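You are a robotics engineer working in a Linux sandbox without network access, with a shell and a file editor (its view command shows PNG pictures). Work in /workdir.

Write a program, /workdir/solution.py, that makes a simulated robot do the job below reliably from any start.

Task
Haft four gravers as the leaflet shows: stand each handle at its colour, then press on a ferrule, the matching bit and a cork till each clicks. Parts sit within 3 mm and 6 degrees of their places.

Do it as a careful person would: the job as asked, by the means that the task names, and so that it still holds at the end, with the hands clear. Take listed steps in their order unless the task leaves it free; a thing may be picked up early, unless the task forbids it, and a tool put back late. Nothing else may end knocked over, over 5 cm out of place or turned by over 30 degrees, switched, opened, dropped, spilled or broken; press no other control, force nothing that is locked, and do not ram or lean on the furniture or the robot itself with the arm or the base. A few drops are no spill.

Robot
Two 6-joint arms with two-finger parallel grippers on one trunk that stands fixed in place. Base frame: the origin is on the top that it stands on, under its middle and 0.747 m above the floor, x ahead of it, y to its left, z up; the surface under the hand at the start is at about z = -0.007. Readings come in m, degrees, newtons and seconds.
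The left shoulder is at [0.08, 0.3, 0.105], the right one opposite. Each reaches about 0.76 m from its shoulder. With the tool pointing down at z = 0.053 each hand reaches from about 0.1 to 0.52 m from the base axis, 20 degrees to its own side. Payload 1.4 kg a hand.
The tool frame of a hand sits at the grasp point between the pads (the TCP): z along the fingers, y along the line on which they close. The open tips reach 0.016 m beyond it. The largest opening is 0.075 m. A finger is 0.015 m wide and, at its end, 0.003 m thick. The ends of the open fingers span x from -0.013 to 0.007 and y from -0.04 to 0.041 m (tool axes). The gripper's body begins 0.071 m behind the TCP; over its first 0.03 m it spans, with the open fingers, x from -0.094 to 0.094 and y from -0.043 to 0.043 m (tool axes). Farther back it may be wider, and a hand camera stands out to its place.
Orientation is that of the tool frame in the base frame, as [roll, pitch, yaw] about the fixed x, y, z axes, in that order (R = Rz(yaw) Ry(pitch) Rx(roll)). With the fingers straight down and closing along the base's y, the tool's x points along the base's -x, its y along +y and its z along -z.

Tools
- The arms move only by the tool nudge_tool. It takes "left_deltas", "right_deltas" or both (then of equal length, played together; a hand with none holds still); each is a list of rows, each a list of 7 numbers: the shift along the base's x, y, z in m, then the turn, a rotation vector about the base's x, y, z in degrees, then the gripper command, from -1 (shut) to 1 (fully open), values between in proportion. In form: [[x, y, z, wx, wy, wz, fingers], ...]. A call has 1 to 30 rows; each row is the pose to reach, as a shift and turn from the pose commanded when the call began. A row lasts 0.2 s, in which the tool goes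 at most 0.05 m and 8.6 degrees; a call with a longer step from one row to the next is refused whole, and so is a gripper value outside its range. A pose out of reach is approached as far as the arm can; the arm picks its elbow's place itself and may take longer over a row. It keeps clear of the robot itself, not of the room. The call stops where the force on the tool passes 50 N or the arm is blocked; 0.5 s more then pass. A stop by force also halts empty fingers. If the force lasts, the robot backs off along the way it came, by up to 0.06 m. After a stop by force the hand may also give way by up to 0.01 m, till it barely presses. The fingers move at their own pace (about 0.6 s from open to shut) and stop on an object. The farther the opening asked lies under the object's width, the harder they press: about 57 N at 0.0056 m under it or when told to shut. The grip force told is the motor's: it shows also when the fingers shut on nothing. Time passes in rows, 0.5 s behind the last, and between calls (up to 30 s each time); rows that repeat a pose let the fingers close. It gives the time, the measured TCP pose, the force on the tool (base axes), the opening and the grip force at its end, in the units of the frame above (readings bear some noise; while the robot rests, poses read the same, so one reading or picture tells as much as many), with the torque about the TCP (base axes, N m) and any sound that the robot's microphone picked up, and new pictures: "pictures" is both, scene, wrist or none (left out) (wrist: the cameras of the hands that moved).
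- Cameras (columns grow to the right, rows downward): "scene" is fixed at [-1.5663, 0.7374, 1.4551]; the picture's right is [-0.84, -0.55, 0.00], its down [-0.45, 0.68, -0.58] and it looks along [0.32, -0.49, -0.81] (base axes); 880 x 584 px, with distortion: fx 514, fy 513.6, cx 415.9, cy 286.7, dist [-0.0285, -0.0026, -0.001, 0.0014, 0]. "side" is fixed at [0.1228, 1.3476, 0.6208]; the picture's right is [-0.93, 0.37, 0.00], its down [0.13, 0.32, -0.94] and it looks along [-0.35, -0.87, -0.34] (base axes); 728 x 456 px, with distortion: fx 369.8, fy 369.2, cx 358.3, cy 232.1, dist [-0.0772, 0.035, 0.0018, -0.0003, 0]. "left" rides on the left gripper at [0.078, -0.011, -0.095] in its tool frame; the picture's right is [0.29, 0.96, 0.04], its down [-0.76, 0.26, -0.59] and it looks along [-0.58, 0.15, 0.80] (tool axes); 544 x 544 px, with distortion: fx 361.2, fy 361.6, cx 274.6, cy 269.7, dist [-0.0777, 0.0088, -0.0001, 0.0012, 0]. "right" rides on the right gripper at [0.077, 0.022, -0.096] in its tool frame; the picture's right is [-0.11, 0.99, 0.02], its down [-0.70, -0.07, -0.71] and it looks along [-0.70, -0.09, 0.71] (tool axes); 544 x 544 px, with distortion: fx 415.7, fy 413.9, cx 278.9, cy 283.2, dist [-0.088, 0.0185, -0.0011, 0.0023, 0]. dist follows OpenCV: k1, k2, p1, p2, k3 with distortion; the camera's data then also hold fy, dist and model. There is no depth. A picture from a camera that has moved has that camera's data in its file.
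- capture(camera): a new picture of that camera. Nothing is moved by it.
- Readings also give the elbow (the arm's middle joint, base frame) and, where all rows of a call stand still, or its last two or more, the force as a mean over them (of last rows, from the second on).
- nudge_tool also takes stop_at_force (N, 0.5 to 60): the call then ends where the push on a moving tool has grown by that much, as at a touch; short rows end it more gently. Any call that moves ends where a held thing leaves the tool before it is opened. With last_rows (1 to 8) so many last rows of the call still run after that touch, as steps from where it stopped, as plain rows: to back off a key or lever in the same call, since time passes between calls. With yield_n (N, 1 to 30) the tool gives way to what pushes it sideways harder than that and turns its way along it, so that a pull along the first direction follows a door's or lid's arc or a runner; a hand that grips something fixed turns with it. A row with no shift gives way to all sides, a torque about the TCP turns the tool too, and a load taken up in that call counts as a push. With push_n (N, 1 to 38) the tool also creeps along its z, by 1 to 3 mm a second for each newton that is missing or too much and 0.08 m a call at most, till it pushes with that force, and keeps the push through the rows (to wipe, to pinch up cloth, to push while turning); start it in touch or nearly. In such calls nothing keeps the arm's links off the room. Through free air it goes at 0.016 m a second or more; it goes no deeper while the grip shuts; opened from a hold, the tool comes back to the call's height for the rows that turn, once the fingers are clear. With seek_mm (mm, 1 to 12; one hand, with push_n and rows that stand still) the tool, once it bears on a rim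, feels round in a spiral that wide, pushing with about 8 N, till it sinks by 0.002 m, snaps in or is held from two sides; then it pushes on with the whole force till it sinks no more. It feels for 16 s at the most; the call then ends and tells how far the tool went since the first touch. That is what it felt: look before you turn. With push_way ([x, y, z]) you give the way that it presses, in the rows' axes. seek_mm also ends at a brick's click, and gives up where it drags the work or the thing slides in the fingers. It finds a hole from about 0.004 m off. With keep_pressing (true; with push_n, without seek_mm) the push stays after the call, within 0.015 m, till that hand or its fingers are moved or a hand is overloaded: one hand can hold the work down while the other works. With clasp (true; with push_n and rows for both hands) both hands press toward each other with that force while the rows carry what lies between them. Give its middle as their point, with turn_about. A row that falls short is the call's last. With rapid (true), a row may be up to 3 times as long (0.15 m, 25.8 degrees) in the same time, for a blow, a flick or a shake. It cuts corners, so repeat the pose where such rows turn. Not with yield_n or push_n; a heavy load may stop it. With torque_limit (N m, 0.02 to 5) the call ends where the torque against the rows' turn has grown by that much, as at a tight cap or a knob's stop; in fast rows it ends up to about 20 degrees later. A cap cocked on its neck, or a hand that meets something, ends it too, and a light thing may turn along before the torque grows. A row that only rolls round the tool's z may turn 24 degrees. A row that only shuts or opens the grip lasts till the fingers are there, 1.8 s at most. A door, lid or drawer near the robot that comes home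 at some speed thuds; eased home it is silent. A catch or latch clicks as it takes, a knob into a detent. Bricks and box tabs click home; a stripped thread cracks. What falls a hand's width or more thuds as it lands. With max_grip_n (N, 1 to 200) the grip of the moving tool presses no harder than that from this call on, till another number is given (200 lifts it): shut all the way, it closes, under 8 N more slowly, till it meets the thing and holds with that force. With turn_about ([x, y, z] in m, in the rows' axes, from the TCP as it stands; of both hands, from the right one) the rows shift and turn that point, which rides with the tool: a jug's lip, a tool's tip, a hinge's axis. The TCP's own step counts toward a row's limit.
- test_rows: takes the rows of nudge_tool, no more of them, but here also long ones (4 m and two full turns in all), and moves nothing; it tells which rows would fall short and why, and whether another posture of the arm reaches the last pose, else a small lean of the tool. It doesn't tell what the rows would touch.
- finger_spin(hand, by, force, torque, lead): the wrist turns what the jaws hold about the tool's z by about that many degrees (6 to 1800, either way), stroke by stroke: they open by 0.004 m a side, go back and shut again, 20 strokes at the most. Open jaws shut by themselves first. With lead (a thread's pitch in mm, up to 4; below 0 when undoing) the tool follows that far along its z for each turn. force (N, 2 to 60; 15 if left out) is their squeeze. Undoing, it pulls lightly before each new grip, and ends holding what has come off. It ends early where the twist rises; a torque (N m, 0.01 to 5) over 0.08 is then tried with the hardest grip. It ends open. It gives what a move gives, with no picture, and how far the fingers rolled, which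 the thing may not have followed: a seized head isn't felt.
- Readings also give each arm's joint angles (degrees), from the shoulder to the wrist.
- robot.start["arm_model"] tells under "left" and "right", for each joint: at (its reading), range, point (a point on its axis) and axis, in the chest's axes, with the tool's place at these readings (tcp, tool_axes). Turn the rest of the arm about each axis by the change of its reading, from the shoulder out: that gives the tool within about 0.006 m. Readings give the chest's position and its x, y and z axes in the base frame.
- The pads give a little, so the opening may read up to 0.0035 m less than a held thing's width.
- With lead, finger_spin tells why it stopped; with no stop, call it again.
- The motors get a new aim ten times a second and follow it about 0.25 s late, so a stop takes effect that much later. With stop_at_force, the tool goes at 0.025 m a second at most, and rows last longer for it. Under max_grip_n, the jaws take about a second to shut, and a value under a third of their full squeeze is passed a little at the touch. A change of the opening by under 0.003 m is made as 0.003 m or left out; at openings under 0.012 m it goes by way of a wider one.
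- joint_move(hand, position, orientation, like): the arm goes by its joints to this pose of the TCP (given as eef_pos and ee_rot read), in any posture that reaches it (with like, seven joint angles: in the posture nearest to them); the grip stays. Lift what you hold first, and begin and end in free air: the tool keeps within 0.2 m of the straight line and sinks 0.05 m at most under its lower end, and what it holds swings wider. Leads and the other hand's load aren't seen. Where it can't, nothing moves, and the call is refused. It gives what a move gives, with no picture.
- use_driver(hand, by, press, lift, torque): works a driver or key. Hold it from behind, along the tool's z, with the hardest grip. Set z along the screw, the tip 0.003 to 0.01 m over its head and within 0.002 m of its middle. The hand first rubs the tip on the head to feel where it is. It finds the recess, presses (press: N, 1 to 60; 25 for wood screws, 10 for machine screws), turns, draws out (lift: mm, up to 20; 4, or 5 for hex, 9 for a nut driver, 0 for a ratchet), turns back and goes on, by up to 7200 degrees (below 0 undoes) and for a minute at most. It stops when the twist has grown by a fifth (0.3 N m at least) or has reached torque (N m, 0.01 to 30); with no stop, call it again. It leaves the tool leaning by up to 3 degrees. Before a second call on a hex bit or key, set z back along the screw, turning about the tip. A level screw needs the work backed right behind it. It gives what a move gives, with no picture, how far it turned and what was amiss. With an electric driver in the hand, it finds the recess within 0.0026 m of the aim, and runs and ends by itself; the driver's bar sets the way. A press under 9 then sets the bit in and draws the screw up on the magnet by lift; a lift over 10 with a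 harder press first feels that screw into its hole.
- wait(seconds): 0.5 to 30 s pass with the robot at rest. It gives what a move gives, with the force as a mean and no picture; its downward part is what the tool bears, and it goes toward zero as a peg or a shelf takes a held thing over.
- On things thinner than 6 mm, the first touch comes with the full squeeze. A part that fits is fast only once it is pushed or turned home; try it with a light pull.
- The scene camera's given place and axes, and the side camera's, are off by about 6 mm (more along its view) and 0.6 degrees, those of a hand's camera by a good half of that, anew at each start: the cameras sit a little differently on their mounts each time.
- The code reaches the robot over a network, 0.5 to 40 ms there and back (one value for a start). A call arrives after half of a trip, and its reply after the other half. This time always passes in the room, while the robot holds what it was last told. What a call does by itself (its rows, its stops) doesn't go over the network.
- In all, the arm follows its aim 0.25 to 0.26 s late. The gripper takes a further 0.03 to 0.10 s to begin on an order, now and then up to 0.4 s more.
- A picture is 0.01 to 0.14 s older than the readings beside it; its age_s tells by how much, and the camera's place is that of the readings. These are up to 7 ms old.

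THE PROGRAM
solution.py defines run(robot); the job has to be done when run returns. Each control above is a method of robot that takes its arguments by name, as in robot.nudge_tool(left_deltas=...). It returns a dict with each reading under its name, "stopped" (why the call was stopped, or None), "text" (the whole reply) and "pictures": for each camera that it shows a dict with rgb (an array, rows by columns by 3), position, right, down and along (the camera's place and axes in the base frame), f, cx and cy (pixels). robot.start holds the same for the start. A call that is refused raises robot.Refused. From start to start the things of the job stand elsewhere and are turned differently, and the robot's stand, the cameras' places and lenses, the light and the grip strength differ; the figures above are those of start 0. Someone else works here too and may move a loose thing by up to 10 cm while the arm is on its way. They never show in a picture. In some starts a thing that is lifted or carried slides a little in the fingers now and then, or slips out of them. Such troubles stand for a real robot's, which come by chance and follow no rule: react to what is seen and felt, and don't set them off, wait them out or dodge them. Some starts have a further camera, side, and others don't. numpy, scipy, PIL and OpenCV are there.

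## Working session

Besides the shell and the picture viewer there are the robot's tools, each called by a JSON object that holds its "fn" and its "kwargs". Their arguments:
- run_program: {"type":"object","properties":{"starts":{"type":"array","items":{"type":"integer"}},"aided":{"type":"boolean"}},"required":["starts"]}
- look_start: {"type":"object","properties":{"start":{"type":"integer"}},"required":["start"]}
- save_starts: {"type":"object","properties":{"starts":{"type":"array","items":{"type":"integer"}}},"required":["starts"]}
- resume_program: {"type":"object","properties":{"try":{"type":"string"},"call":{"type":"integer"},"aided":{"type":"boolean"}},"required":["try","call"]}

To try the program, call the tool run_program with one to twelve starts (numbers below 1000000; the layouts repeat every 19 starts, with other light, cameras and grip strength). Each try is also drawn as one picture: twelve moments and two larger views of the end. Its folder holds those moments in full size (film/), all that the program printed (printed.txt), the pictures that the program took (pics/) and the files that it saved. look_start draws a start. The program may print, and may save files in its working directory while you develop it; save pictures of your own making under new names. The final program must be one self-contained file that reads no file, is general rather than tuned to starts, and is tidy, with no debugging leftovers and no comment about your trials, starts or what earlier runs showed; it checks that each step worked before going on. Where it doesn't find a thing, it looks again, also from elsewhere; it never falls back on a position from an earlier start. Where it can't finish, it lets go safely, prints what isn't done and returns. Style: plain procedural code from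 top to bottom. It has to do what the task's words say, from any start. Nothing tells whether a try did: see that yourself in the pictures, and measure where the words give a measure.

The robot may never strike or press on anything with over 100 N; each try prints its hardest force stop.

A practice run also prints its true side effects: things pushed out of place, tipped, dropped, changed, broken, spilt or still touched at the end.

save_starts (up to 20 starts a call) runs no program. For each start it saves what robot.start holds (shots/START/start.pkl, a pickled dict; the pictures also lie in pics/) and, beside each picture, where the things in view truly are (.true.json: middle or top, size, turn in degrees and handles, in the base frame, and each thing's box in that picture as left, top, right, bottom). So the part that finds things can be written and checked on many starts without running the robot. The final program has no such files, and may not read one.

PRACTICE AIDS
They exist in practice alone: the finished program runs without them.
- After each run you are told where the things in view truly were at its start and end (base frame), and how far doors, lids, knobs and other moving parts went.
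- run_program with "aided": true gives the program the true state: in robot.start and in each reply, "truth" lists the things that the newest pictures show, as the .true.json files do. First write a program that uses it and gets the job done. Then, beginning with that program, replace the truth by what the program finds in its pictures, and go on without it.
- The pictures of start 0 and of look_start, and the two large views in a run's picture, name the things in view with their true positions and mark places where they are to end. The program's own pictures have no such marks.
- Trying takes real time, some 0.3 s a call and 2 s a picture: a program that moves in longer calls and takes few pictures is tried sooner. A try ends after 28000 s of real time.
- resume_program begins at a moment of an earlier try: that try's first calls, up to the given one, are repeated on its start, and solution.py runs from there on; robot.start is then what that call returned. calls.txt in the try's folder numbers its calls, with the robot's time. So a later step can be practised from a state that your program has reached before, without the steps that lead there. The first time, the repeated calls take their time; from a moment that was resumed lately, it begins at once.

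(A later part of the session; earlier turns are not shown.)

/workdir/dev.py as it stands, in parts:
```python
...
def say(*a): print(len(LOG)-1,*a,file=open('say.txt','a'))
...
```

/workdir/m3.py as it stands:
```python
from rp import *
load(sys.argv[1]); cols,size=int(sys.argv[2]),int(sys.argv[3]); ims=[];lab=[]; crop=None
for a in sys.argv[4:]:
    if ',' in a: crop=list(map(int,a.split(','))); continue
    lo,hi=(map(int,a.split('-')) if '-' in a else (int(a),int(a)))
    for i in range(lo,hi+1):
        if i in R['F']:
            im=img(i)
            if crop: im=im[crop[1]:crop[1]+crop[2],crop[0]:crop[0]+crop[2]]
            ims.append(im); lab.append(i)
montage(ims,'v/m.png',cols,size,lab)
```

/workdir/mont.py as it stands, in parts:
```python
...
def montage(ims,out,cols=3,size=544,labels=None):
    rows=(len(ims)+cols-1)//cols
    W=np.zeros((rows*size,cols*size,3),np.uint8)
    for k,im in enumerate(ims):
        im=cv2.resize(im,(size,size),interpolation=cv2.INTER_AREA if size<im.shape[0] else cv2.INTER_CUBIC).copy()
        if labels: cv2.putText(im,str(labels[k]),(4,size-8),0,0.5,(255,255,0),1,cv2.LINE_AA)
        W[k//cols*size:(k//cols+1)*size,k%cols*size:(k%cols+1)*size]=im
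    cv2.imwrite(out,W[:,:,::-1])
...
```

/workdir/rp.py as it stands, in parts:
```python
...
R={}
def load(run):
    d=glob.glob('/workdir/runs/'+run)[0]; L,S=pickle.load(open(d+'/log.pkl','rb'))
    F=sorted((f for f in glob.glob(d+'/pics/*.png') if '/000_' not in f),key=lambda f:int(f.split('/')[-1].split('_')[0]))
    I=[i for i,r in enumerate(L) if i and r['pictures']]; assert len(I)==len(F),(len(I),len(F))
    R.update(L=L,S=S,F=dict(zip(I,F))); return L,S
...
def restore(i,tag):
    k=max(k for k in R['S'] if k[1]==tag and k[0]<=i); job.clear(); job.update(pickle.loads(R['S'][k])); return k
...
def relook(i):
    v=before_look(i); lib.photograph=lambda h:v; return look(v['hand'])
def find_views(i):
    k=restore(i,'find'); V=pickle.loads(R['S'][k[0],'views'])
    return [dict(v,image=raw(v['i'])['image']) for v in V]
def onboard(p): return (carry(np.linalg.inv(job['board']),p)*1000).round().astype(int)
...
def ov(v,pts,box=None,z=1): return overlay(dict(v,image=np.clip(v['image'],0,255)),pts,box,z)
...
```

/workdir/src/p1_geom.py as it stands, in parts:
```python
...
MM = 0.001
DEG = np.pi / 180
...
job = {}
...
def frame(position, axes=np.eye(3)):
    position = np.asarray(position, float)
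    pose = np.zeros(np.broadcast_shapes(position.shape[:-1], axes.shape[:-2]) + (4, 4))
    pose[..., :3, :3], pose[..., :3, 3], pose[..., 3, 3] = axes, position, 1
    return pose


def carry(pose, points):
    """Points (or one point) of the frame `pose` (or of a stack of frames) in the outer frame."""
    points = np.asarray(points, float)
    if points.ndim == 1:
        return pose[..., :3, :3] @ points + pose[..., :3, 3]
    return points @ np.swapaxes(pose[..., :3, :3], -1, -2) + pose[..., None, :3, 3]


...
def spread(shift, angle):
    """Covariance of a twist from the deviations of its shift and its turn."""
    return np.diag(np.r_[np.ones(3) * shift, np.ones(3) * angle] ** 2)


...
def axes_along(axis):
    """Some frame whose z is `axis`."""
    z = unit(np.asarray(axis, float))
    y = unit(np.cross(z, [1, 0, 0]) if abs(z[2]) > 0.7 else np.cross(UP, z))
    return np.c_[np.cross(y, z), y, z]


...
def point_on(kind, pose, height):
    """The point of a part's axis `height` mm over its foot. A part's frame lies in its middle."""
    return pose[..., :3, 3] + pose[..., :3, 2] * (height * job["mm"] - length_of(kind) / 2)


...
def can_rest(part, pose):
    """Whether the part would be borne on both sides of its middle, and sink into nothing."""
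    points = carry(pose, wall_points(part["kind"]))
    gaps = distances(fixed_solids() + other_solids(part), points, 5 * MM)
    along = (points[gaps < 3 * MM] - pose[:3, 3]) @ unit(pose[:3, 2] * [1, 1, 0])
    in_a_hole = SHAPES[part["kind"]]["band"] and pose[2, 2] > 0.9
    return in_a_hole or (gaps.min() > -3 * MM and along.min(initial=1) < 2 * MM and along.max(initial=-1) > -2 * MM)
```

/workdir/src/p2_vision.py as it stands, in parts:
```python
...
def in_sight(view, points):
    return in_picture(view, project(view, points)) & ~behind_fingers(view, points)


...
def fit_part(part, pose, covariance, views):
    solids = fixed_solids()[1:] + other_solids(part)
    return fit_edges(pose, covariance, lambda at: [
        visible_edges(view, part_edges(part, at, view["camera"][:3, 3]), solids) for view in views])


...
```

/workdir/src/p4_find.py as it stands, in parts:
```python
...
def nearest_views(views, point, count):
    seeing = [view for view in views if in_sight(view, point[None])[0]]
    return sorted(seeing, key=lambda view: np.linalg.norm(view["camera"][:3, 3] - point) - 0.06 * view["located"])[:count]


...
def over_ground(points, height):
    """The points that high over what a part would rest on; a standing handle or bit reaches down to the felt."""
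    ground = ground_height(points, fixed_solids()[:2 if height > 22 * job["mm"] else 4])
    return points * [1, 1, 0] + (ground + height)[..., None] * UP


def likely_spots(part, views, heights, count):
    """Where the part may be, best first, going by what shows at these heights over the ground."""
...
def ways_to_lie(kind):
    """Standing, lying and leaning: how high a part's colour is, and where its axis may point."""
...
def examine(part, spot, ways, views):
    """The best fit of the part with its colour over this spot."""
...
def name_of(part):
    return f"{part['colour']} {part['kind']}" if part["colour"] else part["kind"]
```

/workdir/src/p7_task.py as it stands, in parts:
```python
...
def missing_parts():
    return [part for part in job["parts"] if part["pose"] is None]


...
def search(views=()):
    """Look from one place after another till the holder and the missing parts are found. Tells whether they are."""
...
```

```bash
cd /workdir && cat > sh.sh <<'E'
# sh.sh RUN lo hi [exclude regex] [width]
awk -v a=$2 -v b=$3 '$1>=a && $1<=b' /workdir/runs/$1/say.txt | grep -v "${4:-zzzz}" | grep -v "heard: snap" | cut -c1-${5:-170}
E
sh sh.sh 010_start4 0 900 "  look\|   hold\|   fit\|HOME\|picked\|SEARCH\|found .*handle\|found ferrule\|found .* bit" 150 | awk '$1<200 || $1>440' | head -100
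```

```text
30 calibrated True [299.1  56.    8.1] 468.6 111111111111 ['red', 'blue', 'green', 'yellow'] [0.1 0.1 0. ] [ 183 -103   -6]
30   found cork [80 78 11] [394. 115.  19.] [-0. -0.  1.] 2.9
30   found cork [80 26 11] [382.  64.  19.] [-0.  0.  1.] 2.5
30   found cork [  75 -271   -3] [ 314. -225.    5.] [-0.9 -0.5  0. ] 0.3
30   found cork [ 139 -154   -3] [ 402. -124.    5.] [ 1.  -0.2  0. ] 2.4
30  find 12 views 16s missing []
30 PICK red handle [-72 129  33] left cost 0.9 phi 12 z(-30,12) y-0.0 [28.7 10.7] t 57.6 plan 13s
38  goal 0 cost 0.3 phi 10 z(-30,10) y0.0
56 PICK blue handle [ 31 149  34] left cost 0.9 phi 12 z(-16,12) y0.0 [28.7 10.7] t 123.6 plan 2s
68  goal 1 cost 0.3 phi 10 z(-45,10) y0.0
85 PICK yellow handle [-26 188  33] left cost 1.0 phi 12 z(-14,13) y0.0 [28.7 10.7] t 166.6 plan 1s
94  goal 3 cost 0.4 phi 10 z(-61,10) y-0.0
96    weak red bit [  30 -206   47] 17 99
96 LOSE red bit [  30 -206   47]
113  find 2 views 3s missing []
113 PICK green handle [ 78 303   2] left cost 7.6 phi 96 z(53,2) y0.0 [28.7 14.1] t 218.1 plan 5s
124  goal None cost 7.2 phi 96 z(95,6) y0.0
131 LOSE green handle [-22 169  15]
136  find 2 views 2s missing []
136 PICK green handle [-24 169  13] left cost 3.2 phi -48 z(-90,46) y0.0 [13.8  7.3] t 267.8 plan 1s
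145  goal 2 cost 1.0 phi -48 z(16,48) y-0.0
162 PICK ferrule [-75  78   6] left cost 3.1 phi 12 z(-58,12) y0.0 [18.   7.3] t 312.5 plan 3s
174  goal 0 cost 1.5 phi 11 z(-30,11) y-0.0
195 PICK ferrule [-75  26   6] left cost 3.3 phi 12 z(-59,13) y-0.0 [18.   7.3] t 364.6 plan 3s
443  find 2 views 5s missing ['red bit']
445  find 3 views 7s missing ['red bit']
447  find 4 views 13s missing ['red bit']
449  find 5 views 18s missing ['red bit']
451  find 6 views 22s missing ['red bit']
453  find 7 views 24s missing ['red bit']
455  find 8 views 22s missing ['red bit']
459  find 2 views 7s missing ['red bit']
461  find 3 views 7s missing ['red bit']
463  find 4 views 13s missing ['red bit']
466  find 5 views 16s missing ['red bit']
469  find 6 views 10s missing ['red bit']
472  find 7 views 16s missing ['red bit']
475  find 8 views 16s missing ['red bit']
479  find 2 views 5s missing ['red bit']
481  find 3 views 10s missing ['red bit']
483  find 4 views 18s missing ['red bit']
485  find 5 views 22s missing ['red bit']
487  find 6 views 21s missing ['red bit']
489  find 7 views 21s missing ['red bit']
491  find 8 views 17s missing ['red bit']
495  find 2 views 3s missing ['red bit']
497  find 3 views 6s missing ['red bit']
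499  find 4 views 8s missing ['red bit']
501  find 5 views 12s missing ['red bit']
504  find 6 views 21s missing ['red bit']
506  find 7 views 15s missing ['red bit']
508  find 8 views 14s missing ['red bit']
512  find 2 views 5s missing ['red bit']
514  find 3 views 8s missing ['red bit']
516  find 4 views 14s missing ['red bit']
518  find 5 views 18s missing ['red bit']
520  find 6 views 11s missing ['red bit']
522  find 7 views 11s missing ['red bit']
524  find 8 views 12s missing ['red bit']
528  find 2 views 3s missing []
528 PICK red bit [ -77 -125    6] left cost 6.2 phi -48 z(-48,43) y-0.0 [8.7 7.8] t 1526.9 plan 0s
541  goal 0 cost 4.2 phi -49 z(-91,49) y0.0
560 PICK cork [80 78 11] left cost 1.4 phi 24 z(-42,25) y0.0 [15.8 13.6] t 1588.0 plan 2s
572  goal 0 cost 1.2 phi 27 z(-0,27) y-0.0
580  JAM tilt [0.1 0.3] trim:(-0.5 0.6 5.7|-0) low:(0.7 -0.1 -0.3|3) 1:(3.3 -2.2 -0.2|4) 0:(2.2 -1.6 -0.1|0)
589  JAM tilt [-0.3  0.2] trim:(-1.0 0.8 5.2|-0) low:(0.2 -0.2 -0.4|1) 1:(2.5 -2.1 -0.4|4) 0:(1.9 -1.7 -0.2|0)
606 PICK cork [80 26 11] left cost 1.5 phi 24 z(-72,25) y-0.0 [15.8 13.6] t 1660.2 plan 2s
614  goal 1 cost 1.2 phi 27 z(-15,27) y0.0
632 PICK cork [  75 -271   -3] right cost 4.1 phi -48 z(29,41) y-0.0 [15.8 13.6] t 1706.9 plan 1s
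642  goal 3 cost 3.3 phi -49 z(104,49) y0.0
662 PICK cork [ 139 -154   -3] right cost 10.9 phi 108 z(-11,18) y0.0 [15.8 12.1] t 1757.3 plan 7s
670  goal None cost 9.3 phi 112 z(89,22) y-0.0
678 LOSE cork [ -69 -121    9]
684   found cork [ -69 -120    8] [206. -46.  16.] [-0.   1.   0.1] 0.0
684  find 2 views 1s missing []
684 PICK cork [ -69 -120    8] right cost 6.0 phi 72 z(-89,15) y0.0 [15.8 14.1] t 1819.8 plan 1s
693  goal 2 cost 5.0 phi 72 z(0,72) y0.0
701  JAM tilt [0.3 0.3] trim:(-0.1 -0.5 3.6|-0) low:(0.0 -0.6 0.6|1) 1:(1.1 2.4 0.3|2) 0:(1.3 -1.7 0.7|-0)
710  JAM tilt [0.9 0. ] trim:(-0.2 -0.3 3.0|-0) low:(0.2 0.1 1.1|1) 1:(1.5 4.0 1.0|3) 0:(1.2 -0.1 1.1|0)
717  JAM tilt [0.2 0.4] trim:(-0.2 -1.3 6.6|1) low:(0.2 -0.8 0.2|0) 1:(1.6 1.5 -0.1|2) 0:(1.0 -1.9 -3.3|-1)
724  JAM tilt [-0.1 -0.1] trim:(-0.2 -0.6 6.2|0) low:(1.1 0.1 0.3|2) 1:(2.6 3.9 0.7|3) 0:(2.4 -2.0 1.4|-0)
731  JAM tilt [0.1 0.2] trim:(-0.3 -0.9 7.0|0) low:(0.8 -0.1 0.5|1) 1:(2.4 1.5 0.5|3) 0:(1.8 -0.2 1.0|-1)
737  JAM tilt [-0.3  0.2] trim:(-0.2 -0.9 7.0|1) low:(0.6 1.0 0.6|3) 1:(1.9 2.6 0.6|4) 0:(1.6 -0.4 1.5|0)
738  goal 2 cost 6.7 phi 74 z(0,74) y0.0
750  JAM tilt [-0.1 -0.2] trim:(-0.5 -1.3 6.7|-1) low:(-0.0 0.1 0.9|1) 1:(1.4 3.0 1.0|4) 0:(0.9 -0.4 0.5|-0)
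762  JAM tilt [-0.4 -0.1] trim:(-0.3 -0.5 5.3|0) low:(0.2 0.5 0.7|1) 1:(2.2 1.5 0.6|4) 0:(2.3 0.4 1.1|1)
769  JAM tilt [-0.3 -0.4] trim:(-0.3 -1.3 6.1|-1) low:(0.2 -0.6 0.5|2) 1:(1.2 2.4 0.5|3) 0:(1.1 0.8 1.3|0)
776  JAM tilt [0.1 0.1] trim:(-0.3 -0.3 3.3|0) low:(0.2 0.0 0.7|-0) 1:(1.7 1.3 0.4|3) 0:(1.9 -0.4 1.1|0)
782  JAM tilt [-0.  -0.1] trim:(-0.2 -1.1 5.8|-0) low:(0.0 -0.8 0.1|2) 1:(1.1 0.1 -0.2|3) 0:(1.2 -0.5 2.2|-1)
791  JAM tilt [ 0.3 -0.1] trim:(-0.2 -0.3 5.5|-0) low:(0.4 1.4 1.0|1) 1:(1.2 4.2 1.2|4) 0:(1.3 1.8 1.3|0)
792  goal 2 cost 7.0 phi 74 z(30,74) y0.0
804  JAM tilt [0.4 0.1] trim:(-0.4 -0.5 2.3|-0) low:(0.3 0.5 1.0|1) 1:(0.5 1.3 0.9|2) 0:(0.6 1.2 1.8|0)
812  JAM tilt [0.2 0.4] trim:(-0.5 -0.6 4.5|0) low:(0.2 1.4 0.7|2) 1:(0.8 3.0 0.6|2) 0:(0.9 2.5 1.3|-0)
823  JAM tilt [-0.1 -0.1] trim:(-0.5 -0.9 8.1|-0) low:(0.9 0.9 0.9|1) 1:(1.1 1.7 0.9|2) 0:(0.6 0.7 0.5|-1)
831  JAM tilt [-0.2 -0.1] trim:(-0.1 -0.6 4.0|-0) low:(0.5 1.0 0.9|2) 1:(1.6 3.3 1.2|3) 0:(0.8 1.8 2.0|0)
839  JAM tilt [-0.1 -0.1] trim:(-0.3 -0.6 5.2|0) low:(0.7 1.8 1.0|2) 1:(1.3 2.9 1.0|3) 0:(0.8 1.7 2.5|0)
848  JAM tilt [0.1 0.2] trim:(-0.5 -0.3 5.4|-0) low:(0.8 1.8 1.0|0) 1:(1.1 2.9 1.0|3) 0:(0.6 2.0 1.9|1)
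849  goal None cost 10.5 phi 74 z(-0,16) y0.0
856 LOSE cork [ -69 -122    8]
862   found cork [ -69 -122    7] [206. -49.  15.] [ 1. -0. -0.] 0.0
```

```bash
cd /workdir && grep -h "red bit" runs/010_start4/say.txt | grep -v "find \|SEARCH\|find_on" | cut -c1-150; sh sh.sh 010_start4 280 440 "  look\|   hold\|   fit\|HOME\|picked\|find " 150;  sh sh.sh 010_start4 662 702 "  look" 120; sh sh.sh 010_start4 862 900 "  look\|HOME" 120; python m3.py 010_start4 4 480 19 21 96 111 113 443 445 447 449 451 526 528
```

```text
30   found red bit [  30 -206   47] [ 284. -152.   55.] [-0.  -0.1  1. ] 
96    weak red bit [  30 -206   47] 17 99
96 LOSE red bit [  30 -206   47]
113   found red bit [  30 -251    1] [ 275. -195.   10.] [-0.2 -0.9 -0.2] 
404 PICK red bit [  30 -251    1] right cost 13.1 phi -84 z(76,20) y-0.0 [11.1 14.1] t 679.9 plan 7s
407    fit pick_up red bit 118 199 [-0.  -1.  -0.1 -0.1  0.   0.3]
421 LOSE red bit [ -70 -122   20]
528   found red bit [ -77 -125    6] [197. -49.  14.] [-0.7  0.7 -0. ] 
528 PICK red bit [ -77 -125    6] left cost 6.2 phi -48 z(-48,43) y-0.0 [8.7 7.8] t 1526.9 plan 0s
531    fit pick_up red bit 136 189 [ 1.5  1.2  0.  -0.5 -0.5  1.7]
574    fit sight_mouth red bit 125 171 [ 0.3  0.5  0.  -0.5 -0.1  0. ]
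576    fit sight_mouth red bit 120 170 [ 0.3  0.5  0.  -0.5  0.   0. ]
582    fit sight_mouth red bit 128 171 [ 0.3  0.4  0.  -0.4 -0.1  0. ]
591    fit sight_mouth red bit 124 170 [ 0.3  0.2  0.  -0.3 -0.1  0. ]
281  JAM tilt [-0.1  0.2] trim:(-0.3 -0.5 5.1|-1) low:(-0.6 -0.3 0.2|2) 1:(-0.1 -1.2 0.1|4) 0:(0.2 -1.3 0.5|2)
300 PICK green bit [ -77 -188   48] left cost 1.5 phi 24 z(-75,24) y0.0 [ 8.5 18.9] t 518.8 plan 5s
309  goal 2 cost 0.9 phi 23 z(-15,23) y0.0
334 PICK yellow bit [ -26 -188   47] left cost 1.6 phi 24 z(-75,24) y-0.0 [ 8.5 18.9] t 573.4 plan 2s
342  goal 3 cost 1.0 phi 23 z(-30,23) y-0.0
368 PICK blue bit [  77 -188   47] left cost 2.4 phi 36 z(-45,36) y-0.0 [ 8.5 19.4] t 627.7 plan 1s
379  goal 1 cost 1.9 phi 35 z(15,35) y0.0
404 PICK red bit [  30 -251    1] right cost 13.1 phi -84 z(76,20) y-0.0 [11.1 14.1] t 679.9 plan 7s
414  goal None cost 11.9 phi -85 z(132,20) y0.0
421 LOSE red bit [ -70 -122   20]
422 SEARCH ['red bit'] True
439 SEARCH ['red bit'] True
662 PICK cork [ 139 -154   -3] right cost 10.9 phi 108 z(-11,18) y0.0 [15.8 12.1] t 1757.3 plan 7s
664    fit pick_up cork 64 78 [-0.7 -0.1 -0.1  0.1  0.5  0.6]
670    hold ['29/50', '36/49'] [-0.6 -0.2 -0.5  0.1  4.8  0.3] 13.9
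670  picked 0.015 [-2.5  0.1 -0.9 -0.3  4.4  0.6]
670  goal None cost 9.3 phi 112 z(89,22) y-0.0
678 LOSE cork [ -69 -121    9]
679 SEARCH ['cork'] True
684   found cork [ -69 -120    8] [206. -46.  16.] [-0.   1.   0.1] 0.0
684  find 2 views 1s missing []
684 PICK cork [ -69 -120    8] right cost 6.0 phi 72 z(-89,15) y0.0 [15.8 14.1] t 1819.8 plan 1s
686    fit pick_up cork 64 78 [ 0.1 -0.2 -0.  -0.1 -0.   0.1]
693    hold ['44/51', '50/51'] [-0.1 -0.4 -0.   0.   0.7 -0.1] 0.0
693  picked 0.0144 [ 0.1 -0.  -0.2  0.1  0.3 -0. ]
693  goal 2 cost 5.0 phi 72 z(0,72) y0.0
695    hold ['32/51', '37/51'] [-0.1  0.  -0.  -0.   0.5  0. ] 0.0
695    fit sight_mouth green bit 69 87 [-0.1 -0.4 -0.1 -0.  -0.   0. ]
697    hold ['36/51', '42/50'] [-0.  -0.   0.   0.   0.3 -0. ] 0.0
697    fit sight_mouth green bit 90 118 [-1.6 -0.   0.  -0.1 -0.1  0. ]
701  JAM tilt [0.3 0.3] trim:(-0.1 -0.5 3.6|-0) low:(0.0 -0.6 0.6|1) 1:(1.1 2.4 0.3|2) 0:(1.3 -1.7 0.7|-0)
862   found cork [ -69 -122    7] [206. -49.  15.] [ 1. -0. -0.] 0.0
862  find 2 views 1s missing []
862 PICK cork [ -69 -122    7] right cost 10.5 phi 120 z(-1,28) y0.0 [15.8  8.7] t 2071.8 plan 11s
865    fit pick_up cork 67 77 [ 1.1 -0.2 -0.   0.   0.4 -0.1]
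865  PICK FAILED 0.0276 
865 PICK cork [ -68 -122    7] right cost 7.2 phi -48 z(-1,40) y0.0 [15.8  7.8] t 2092.2 plan 1s
867    fit pick_up cork 64 77 [ 0.6  0.1  0.1  0.   0.5 -0. ]
874    hold ['55/60', '54/61'] [-0.2  0.4 -0.3  0.2 -0.9  0.2] 12.6
874  picked 0.0144 [-0.3 -0.  -0.5 -0.5 -1.2  0.6]
874  goal 2 cost 3.9 phi -49 z(-14,49) y0.0
877    hold ['58/60', '58/62'] [ 0.  -0.  -0.1 -0.  -0.3 -0. ] 19.1
877    fit sight_mouth green bit 60 122 [ 0.1  0.5  0.   0.1  0.1 -0. ]
879    hold ['58/60', '60/62'] [ 0.1 -0.  -0.1  0.  -0.1  0. ] 25.7
879    fit sight_mouth green bit 59 101 [ 0.   0.4  0.  -0.  -0.   0. ]
897 END 2153.0 [4, 4, 4, 4] cpu 715
```

View /workdir/v/m.png

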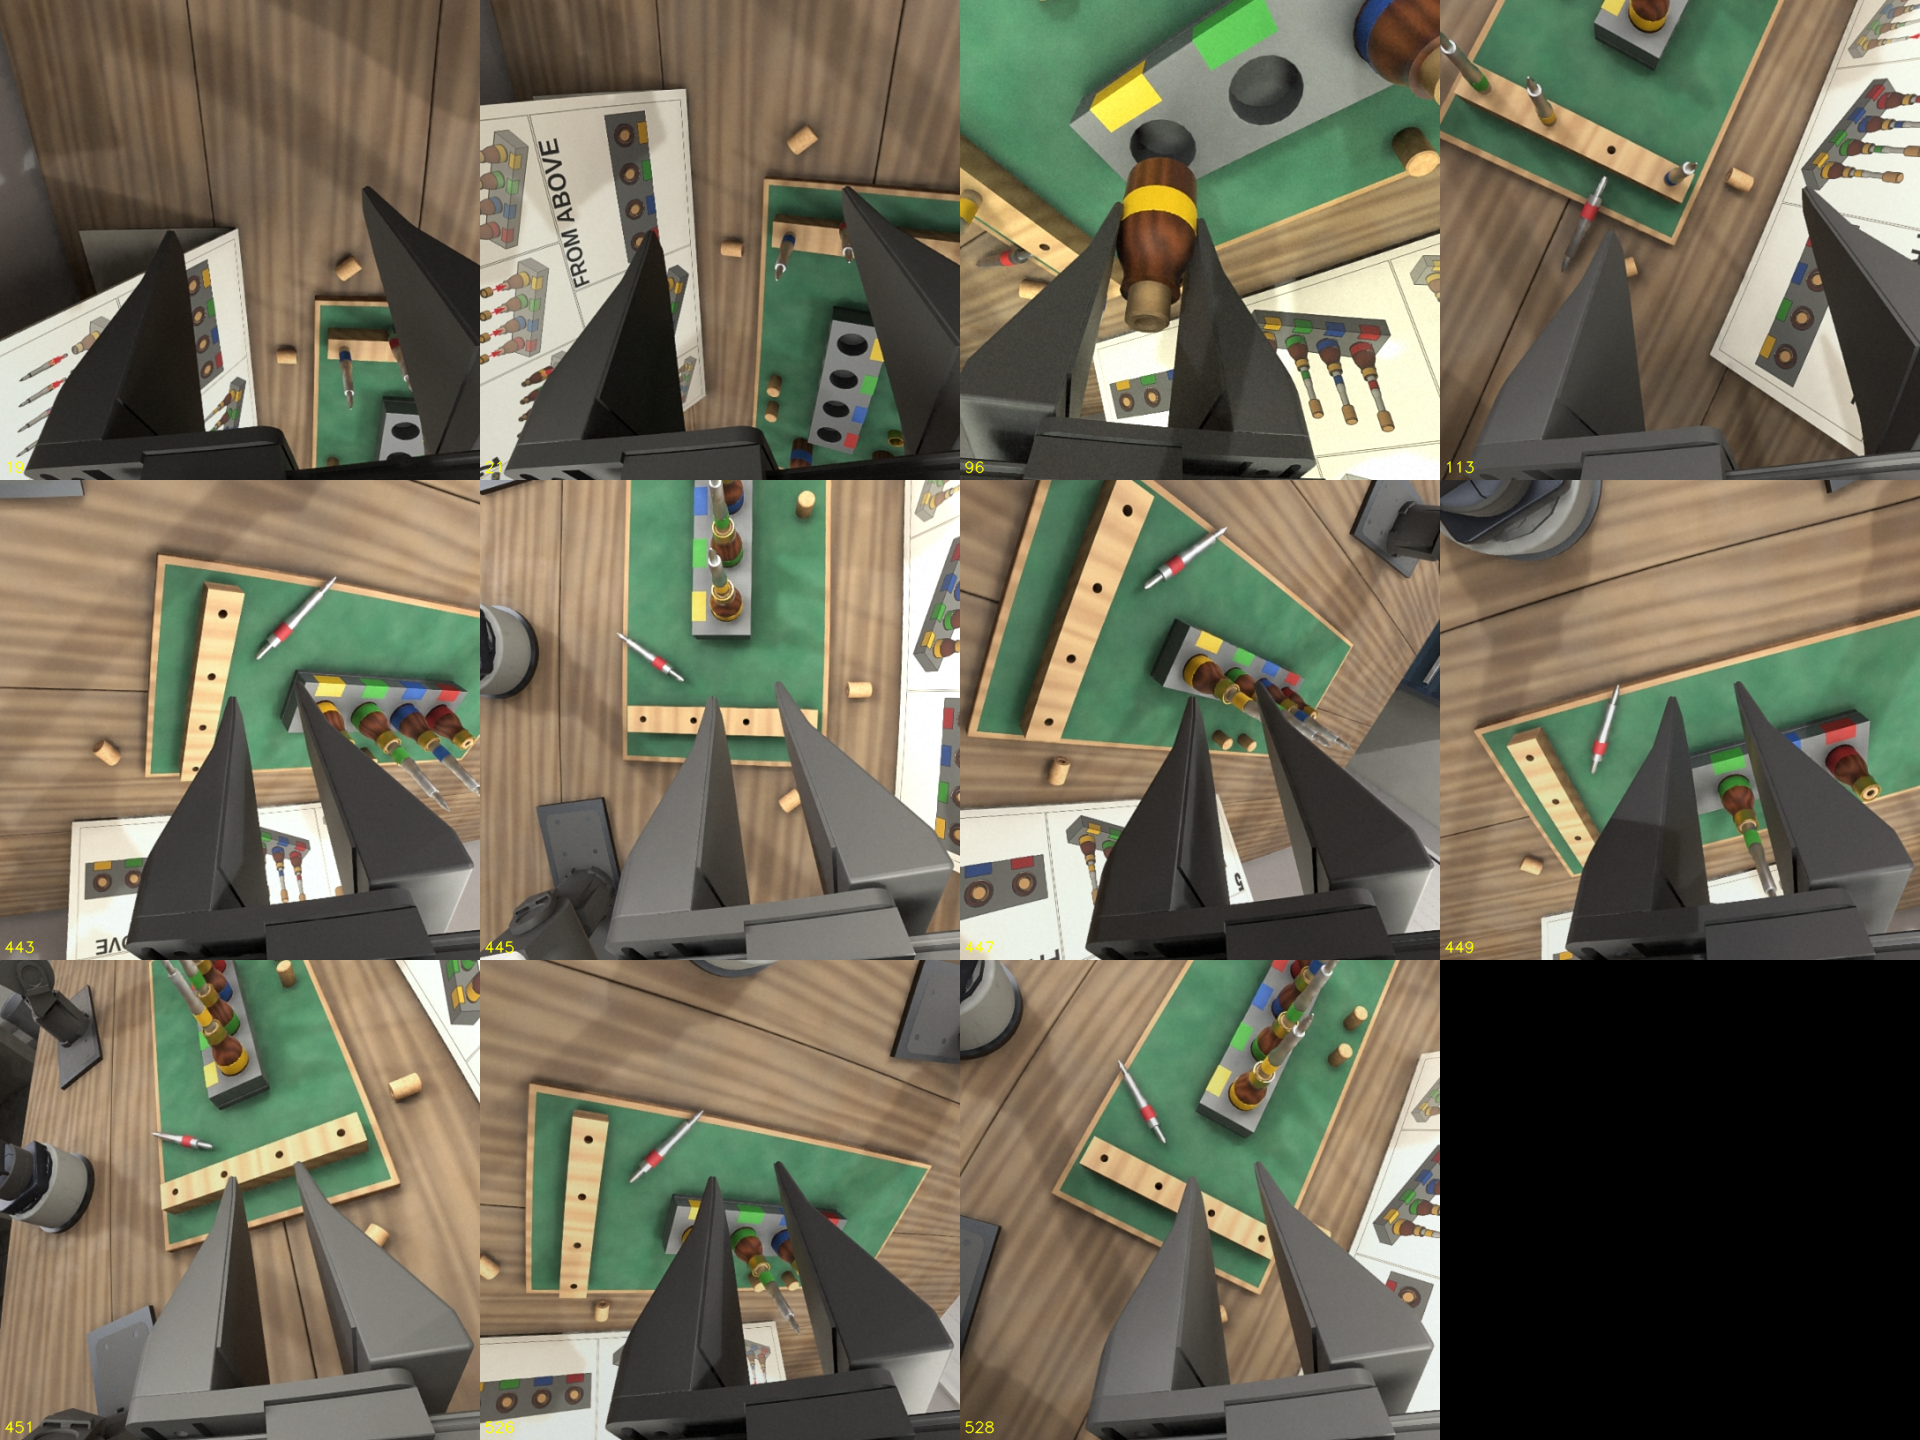

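```bash
cd /workdir && cat > t15.py <<'E'
from rp import *
L,S=load('010_start4')
ims=[];lab=[]
V=find_views(30); restore(31,'look'); P=[p for p in job['parts'] if name_of(p)=='red bit'][0]['pose']
for v in V+[relook(i) for i in R['F'] if 30<i<=96]:
    if in_sight(v,P[None,:3,3])[0]: ims.append(ov(v,carry(P,[[0,0,-.05],[0,0,.05],[.03,0,0],[0,-.04,-.04]]),'auto')); lab.append(v['i'])
montage(ims,'v/m.png',6,260,lab)
V=find_views(455); p=missing_parts()[0]; ways=ways_to_lie('bit')
for sp in likely_spots(p,V,[h for h,_ in ways[:2]],4):
    f=examine(p,sp,ways,nearest_views(V,over_ground(sp,.015),5)); print(onboard(sp),f['share'],f['found'])
pose=frame([.197,-.049,.014],axes_along([-.7,.7,0]))
for k in range(3): f=fit_part(p,pose,spread(2*MM,4*DEG),V[:5]); pose=f['pose']; print(f['share'],f['found'],onboard(point_on('bit',pose,32)),pose[:3,2],can_rest(p,pose))
E
python t15.py
```

```text
[ -65 -130   -8] 0.4873294346978557 500
[ -75 -143   -8] 0.4795719844357977 493
[ -61 -148   -8] 0.31589147286821706 326
[ -77 -123   -8] 0.3735521235521235 387
0.4893822393822394 507 [ -64 -131    6] [-0.73  0.69  0.01] True
0.48452611218568664 501 [ -64 -131    6] [-0.73  0.69  0.01] True
0.4864864864864865 504 [ -64 -131    6] [-0.73  0.69  0.01] True
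```

View /workdir/v/m.png

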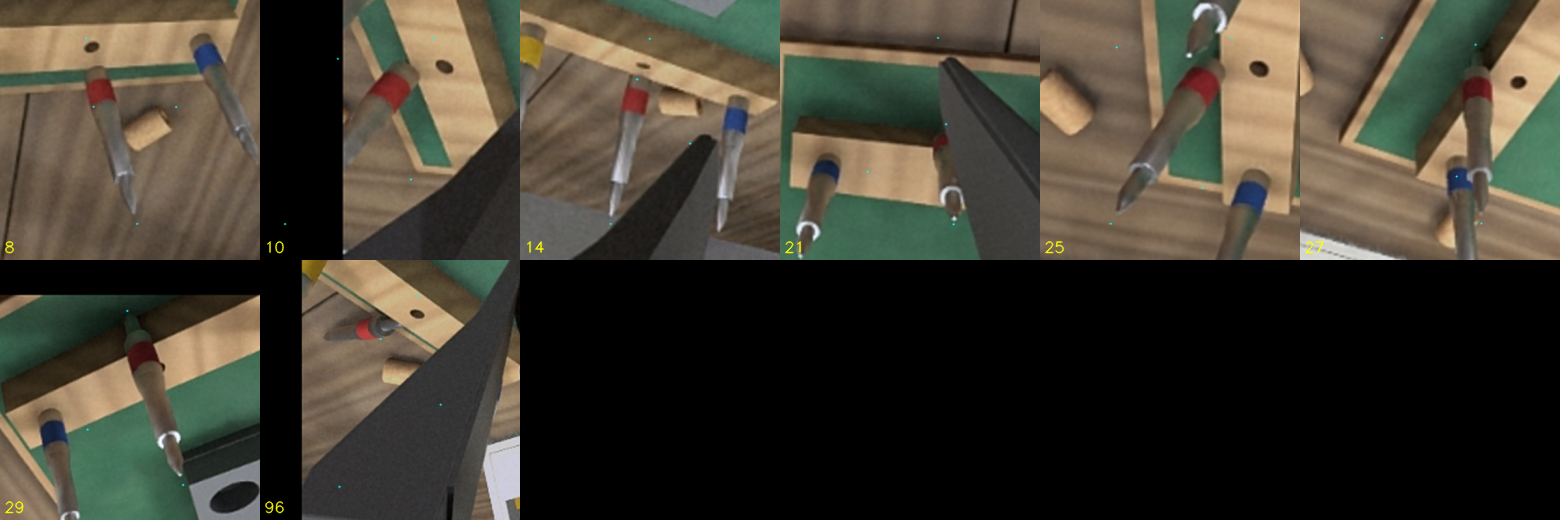

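```bash
cd /workdir && cat > js.py <<'E'
import sys,glob,re,collections
D=collections.defaultdict(list)
for run in sys.argv[1:]:
  for d in sorted(glob.glob('/workdir/runs/%s_*'%run)):
    kind=None;cur=None
    for l in open(d+'/say.txt'):
        m=re.search(r' PICK (?:\w+ )?(handle|ferrule|bit|cork).*(left|right)',l)
        if m: kind=m[1];hand=m[2][0]
        m=re.search(r'^(\d+)  goal (\d) cost (\S+) phi (\S+)',l)
        if m: cur=[d.split('start')[-1]+'@'+m[1]+hand,0,False]; D[kind,round(int(m[4])/12)*12].append(cur)
        if ' JAM ' in l: cur[1]+=1
        if ' HOME ' in l: cur[2]=True
for k in sorted(D): print(k,'n',len(D[k]),'home',sum(c[2] for c in D[k]),'jams',sum(c[1] for c in D[k]),' '.join('%s:%d%s'%(c[0],c[1],'' if c[2] else 'X') for c in D[k] if c[1]>1 or not c[2]))
E
python js.py 010; sh sh.sh 010_start3 450 475 "  look\|   hold\|HOME" 130; grep -h -A3 "LOSE" runs/010_start{1,2,3,7,8}/say.txt | grep -c found; for s in 1 2 3 7 8; do grep "LOSE\|found" runs/010_start$s/say.txt | awk '$1>40' | cut -c1-90; done
```

```text
('bit', -48) n 1 home 1 jams 0 
('bit', -12) n 1 home 1 jams 0 
('bit', 12) n 11 home 11 jams 1 
('bit', 24) n 11 home 11 jams 0 
('bit', 36) n 7 home 7 jams 0 
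('bit', 48) n 4 home 4 jams 5 1@333l:4
('bit', 60) n 2 home 1 jams 9 6@315l:6X 6@373l:3
('cork', -60) n 6 home 6 jams 0 
('cork', -48) n 14 home 14 jams 1 
('cork', 12) n 1 home 1 jams 0 
('cork', 24) n 7 home 7 jams 2 4@572l:2
('cork', 60) n 1 home 1 jams 0 
('cork', 72) n 8 home 5 jams 18 4@693r:6X 4@738r:6X 4@792r:6X
('cork', 84) n 2 home 2 jams 0 
('ferrule', 0) n 2 home 1 jams 6 3@297r:6X
('ferrule', 12) n 28 home 28 jams 21 1@238l:2 2@196l:4 2@265l:2 6@172l:2 7@145l:3 8@151l:2 9@216l:2
('ferrule', 24) n 6 home 6 jams 4 6@256l:2
('ferrule', 36) n 2 home 1 jams 5 7@272l:5X
('handle', -48) n 1 home 1 jams 0 
('handle', 0) n 1 home 1 jams 0 
('handle', 12) n 24 home 24 jams 0 
('handle', 24) n 8 home 8 jams 2 3@126l:2
('handle', 36) n 2 home 2 jams 0 
453 PICK yellow bit [-102 -182   47] right cost 1.1 phi 12 z(-16,12) y-0.0 [ 8.6 19.1] t 752.2 plan 0s
455    fit pick_up yellow bit 156 193 [ 0.2 -4.5  0.   0.3 -0.2 -0. ]
455  PICK FAILED 0.0204 
455 PICK yellow bit [-102 -186   47] right cost 1.3 phi 12 z(16,12) y-0.0 [ 8.5 12.2] t 757.8 plan 0s
457    fit pick_up yellow bit 77 94 [-0.3 -0.6 -0.  -0.2 -0.1  0. ]
458    !! ["right hand out of reach, approached as far as the arm can: row 4 (row 4: the arm would meet the robot's body; "]
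458   REACH FAILED [ 17.2 -40.3 130.   76.7  87.8  -3.2]
460 LOSE yellow bit [-103 -187   47]
460  PICK FAILED 0.0204 
460 SEARCH ['yellow bit'] True
465   found yellow bit [-101 -187   45] [ 159. -271.   56.] [-0. -0.  1.] 
465  find 2 views 0s missing []
465 PICK yellow bit [-101 -187   45] right cost 1.4 phi 12 z(-43,12) y0.0 [ 8.6 19.1] t 782.0 plan 0s
467    fit pick_up yellow bit 157 192 [-0.2  0.4  0.1  0.3  0.6  0.1]
472  picked 0.0077 [-0.4  0.1 -0.4 -0.1 -1.1  0. ]
472  goal 3 cost 0.5 phi 11 z(29,11) y-0.0
474    fit sight_mouth yellow handle 116 137 [-0.4  0.1 -0.   0.  -0.1 -0. ]
0
49 LOSE cork [71 49  8]
55   found cork [72 50  7] [363.  33.  17.] [0. 1. 0.] 0.6
224 LOSE ferrule [-76 -27  43]
229   found ferrule [-76 -25   6] [238. -77.  16.] [ 0. -0.  1.] 
156 LOSE ferrule [-74  77   5]
160   found ferrule [-71  11   5] [227.  24.  14.] [-0.  0.  1.] 
282 LOSE ferrule [-76  25   4]
286   found ferrule [-89 107   5] [164.  23.  16.] [-0.  0.  1.] 
460 LOSE yellow bit [-103 -187   47]
465   found yellow bit [-101 -187   45] [ 159. -271.   56.] [-0. -0.  1.] 
588 LOSE cork [130 -58  -3]
594   found cork [129 -58  -3] [ 387. -137.    8.] [ 1.  -0.1 -0. ] 0.1
612 LOSE cork [-23 172   8]
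619   found cork [-26 173   8] [226.  90.  19.] [0.7 0.7 0. ] 0.0
134 LOSE ferrule [-76 -26   6]
138   found ferrule [-48 -40   5] [ 283. -107.   16.] [0. 0. 1.] 
435 LOSE cork [128 -29  -3]
440   found cork [162  58  -5] [495.  40.   5.] [ 0.2 -1.  -0.1] 0.2
536 LOSE cork [-23 168   7]
541   found cork [-26 169   8] [308. 152.  19.] [1. 0. 0.] 0.0
```

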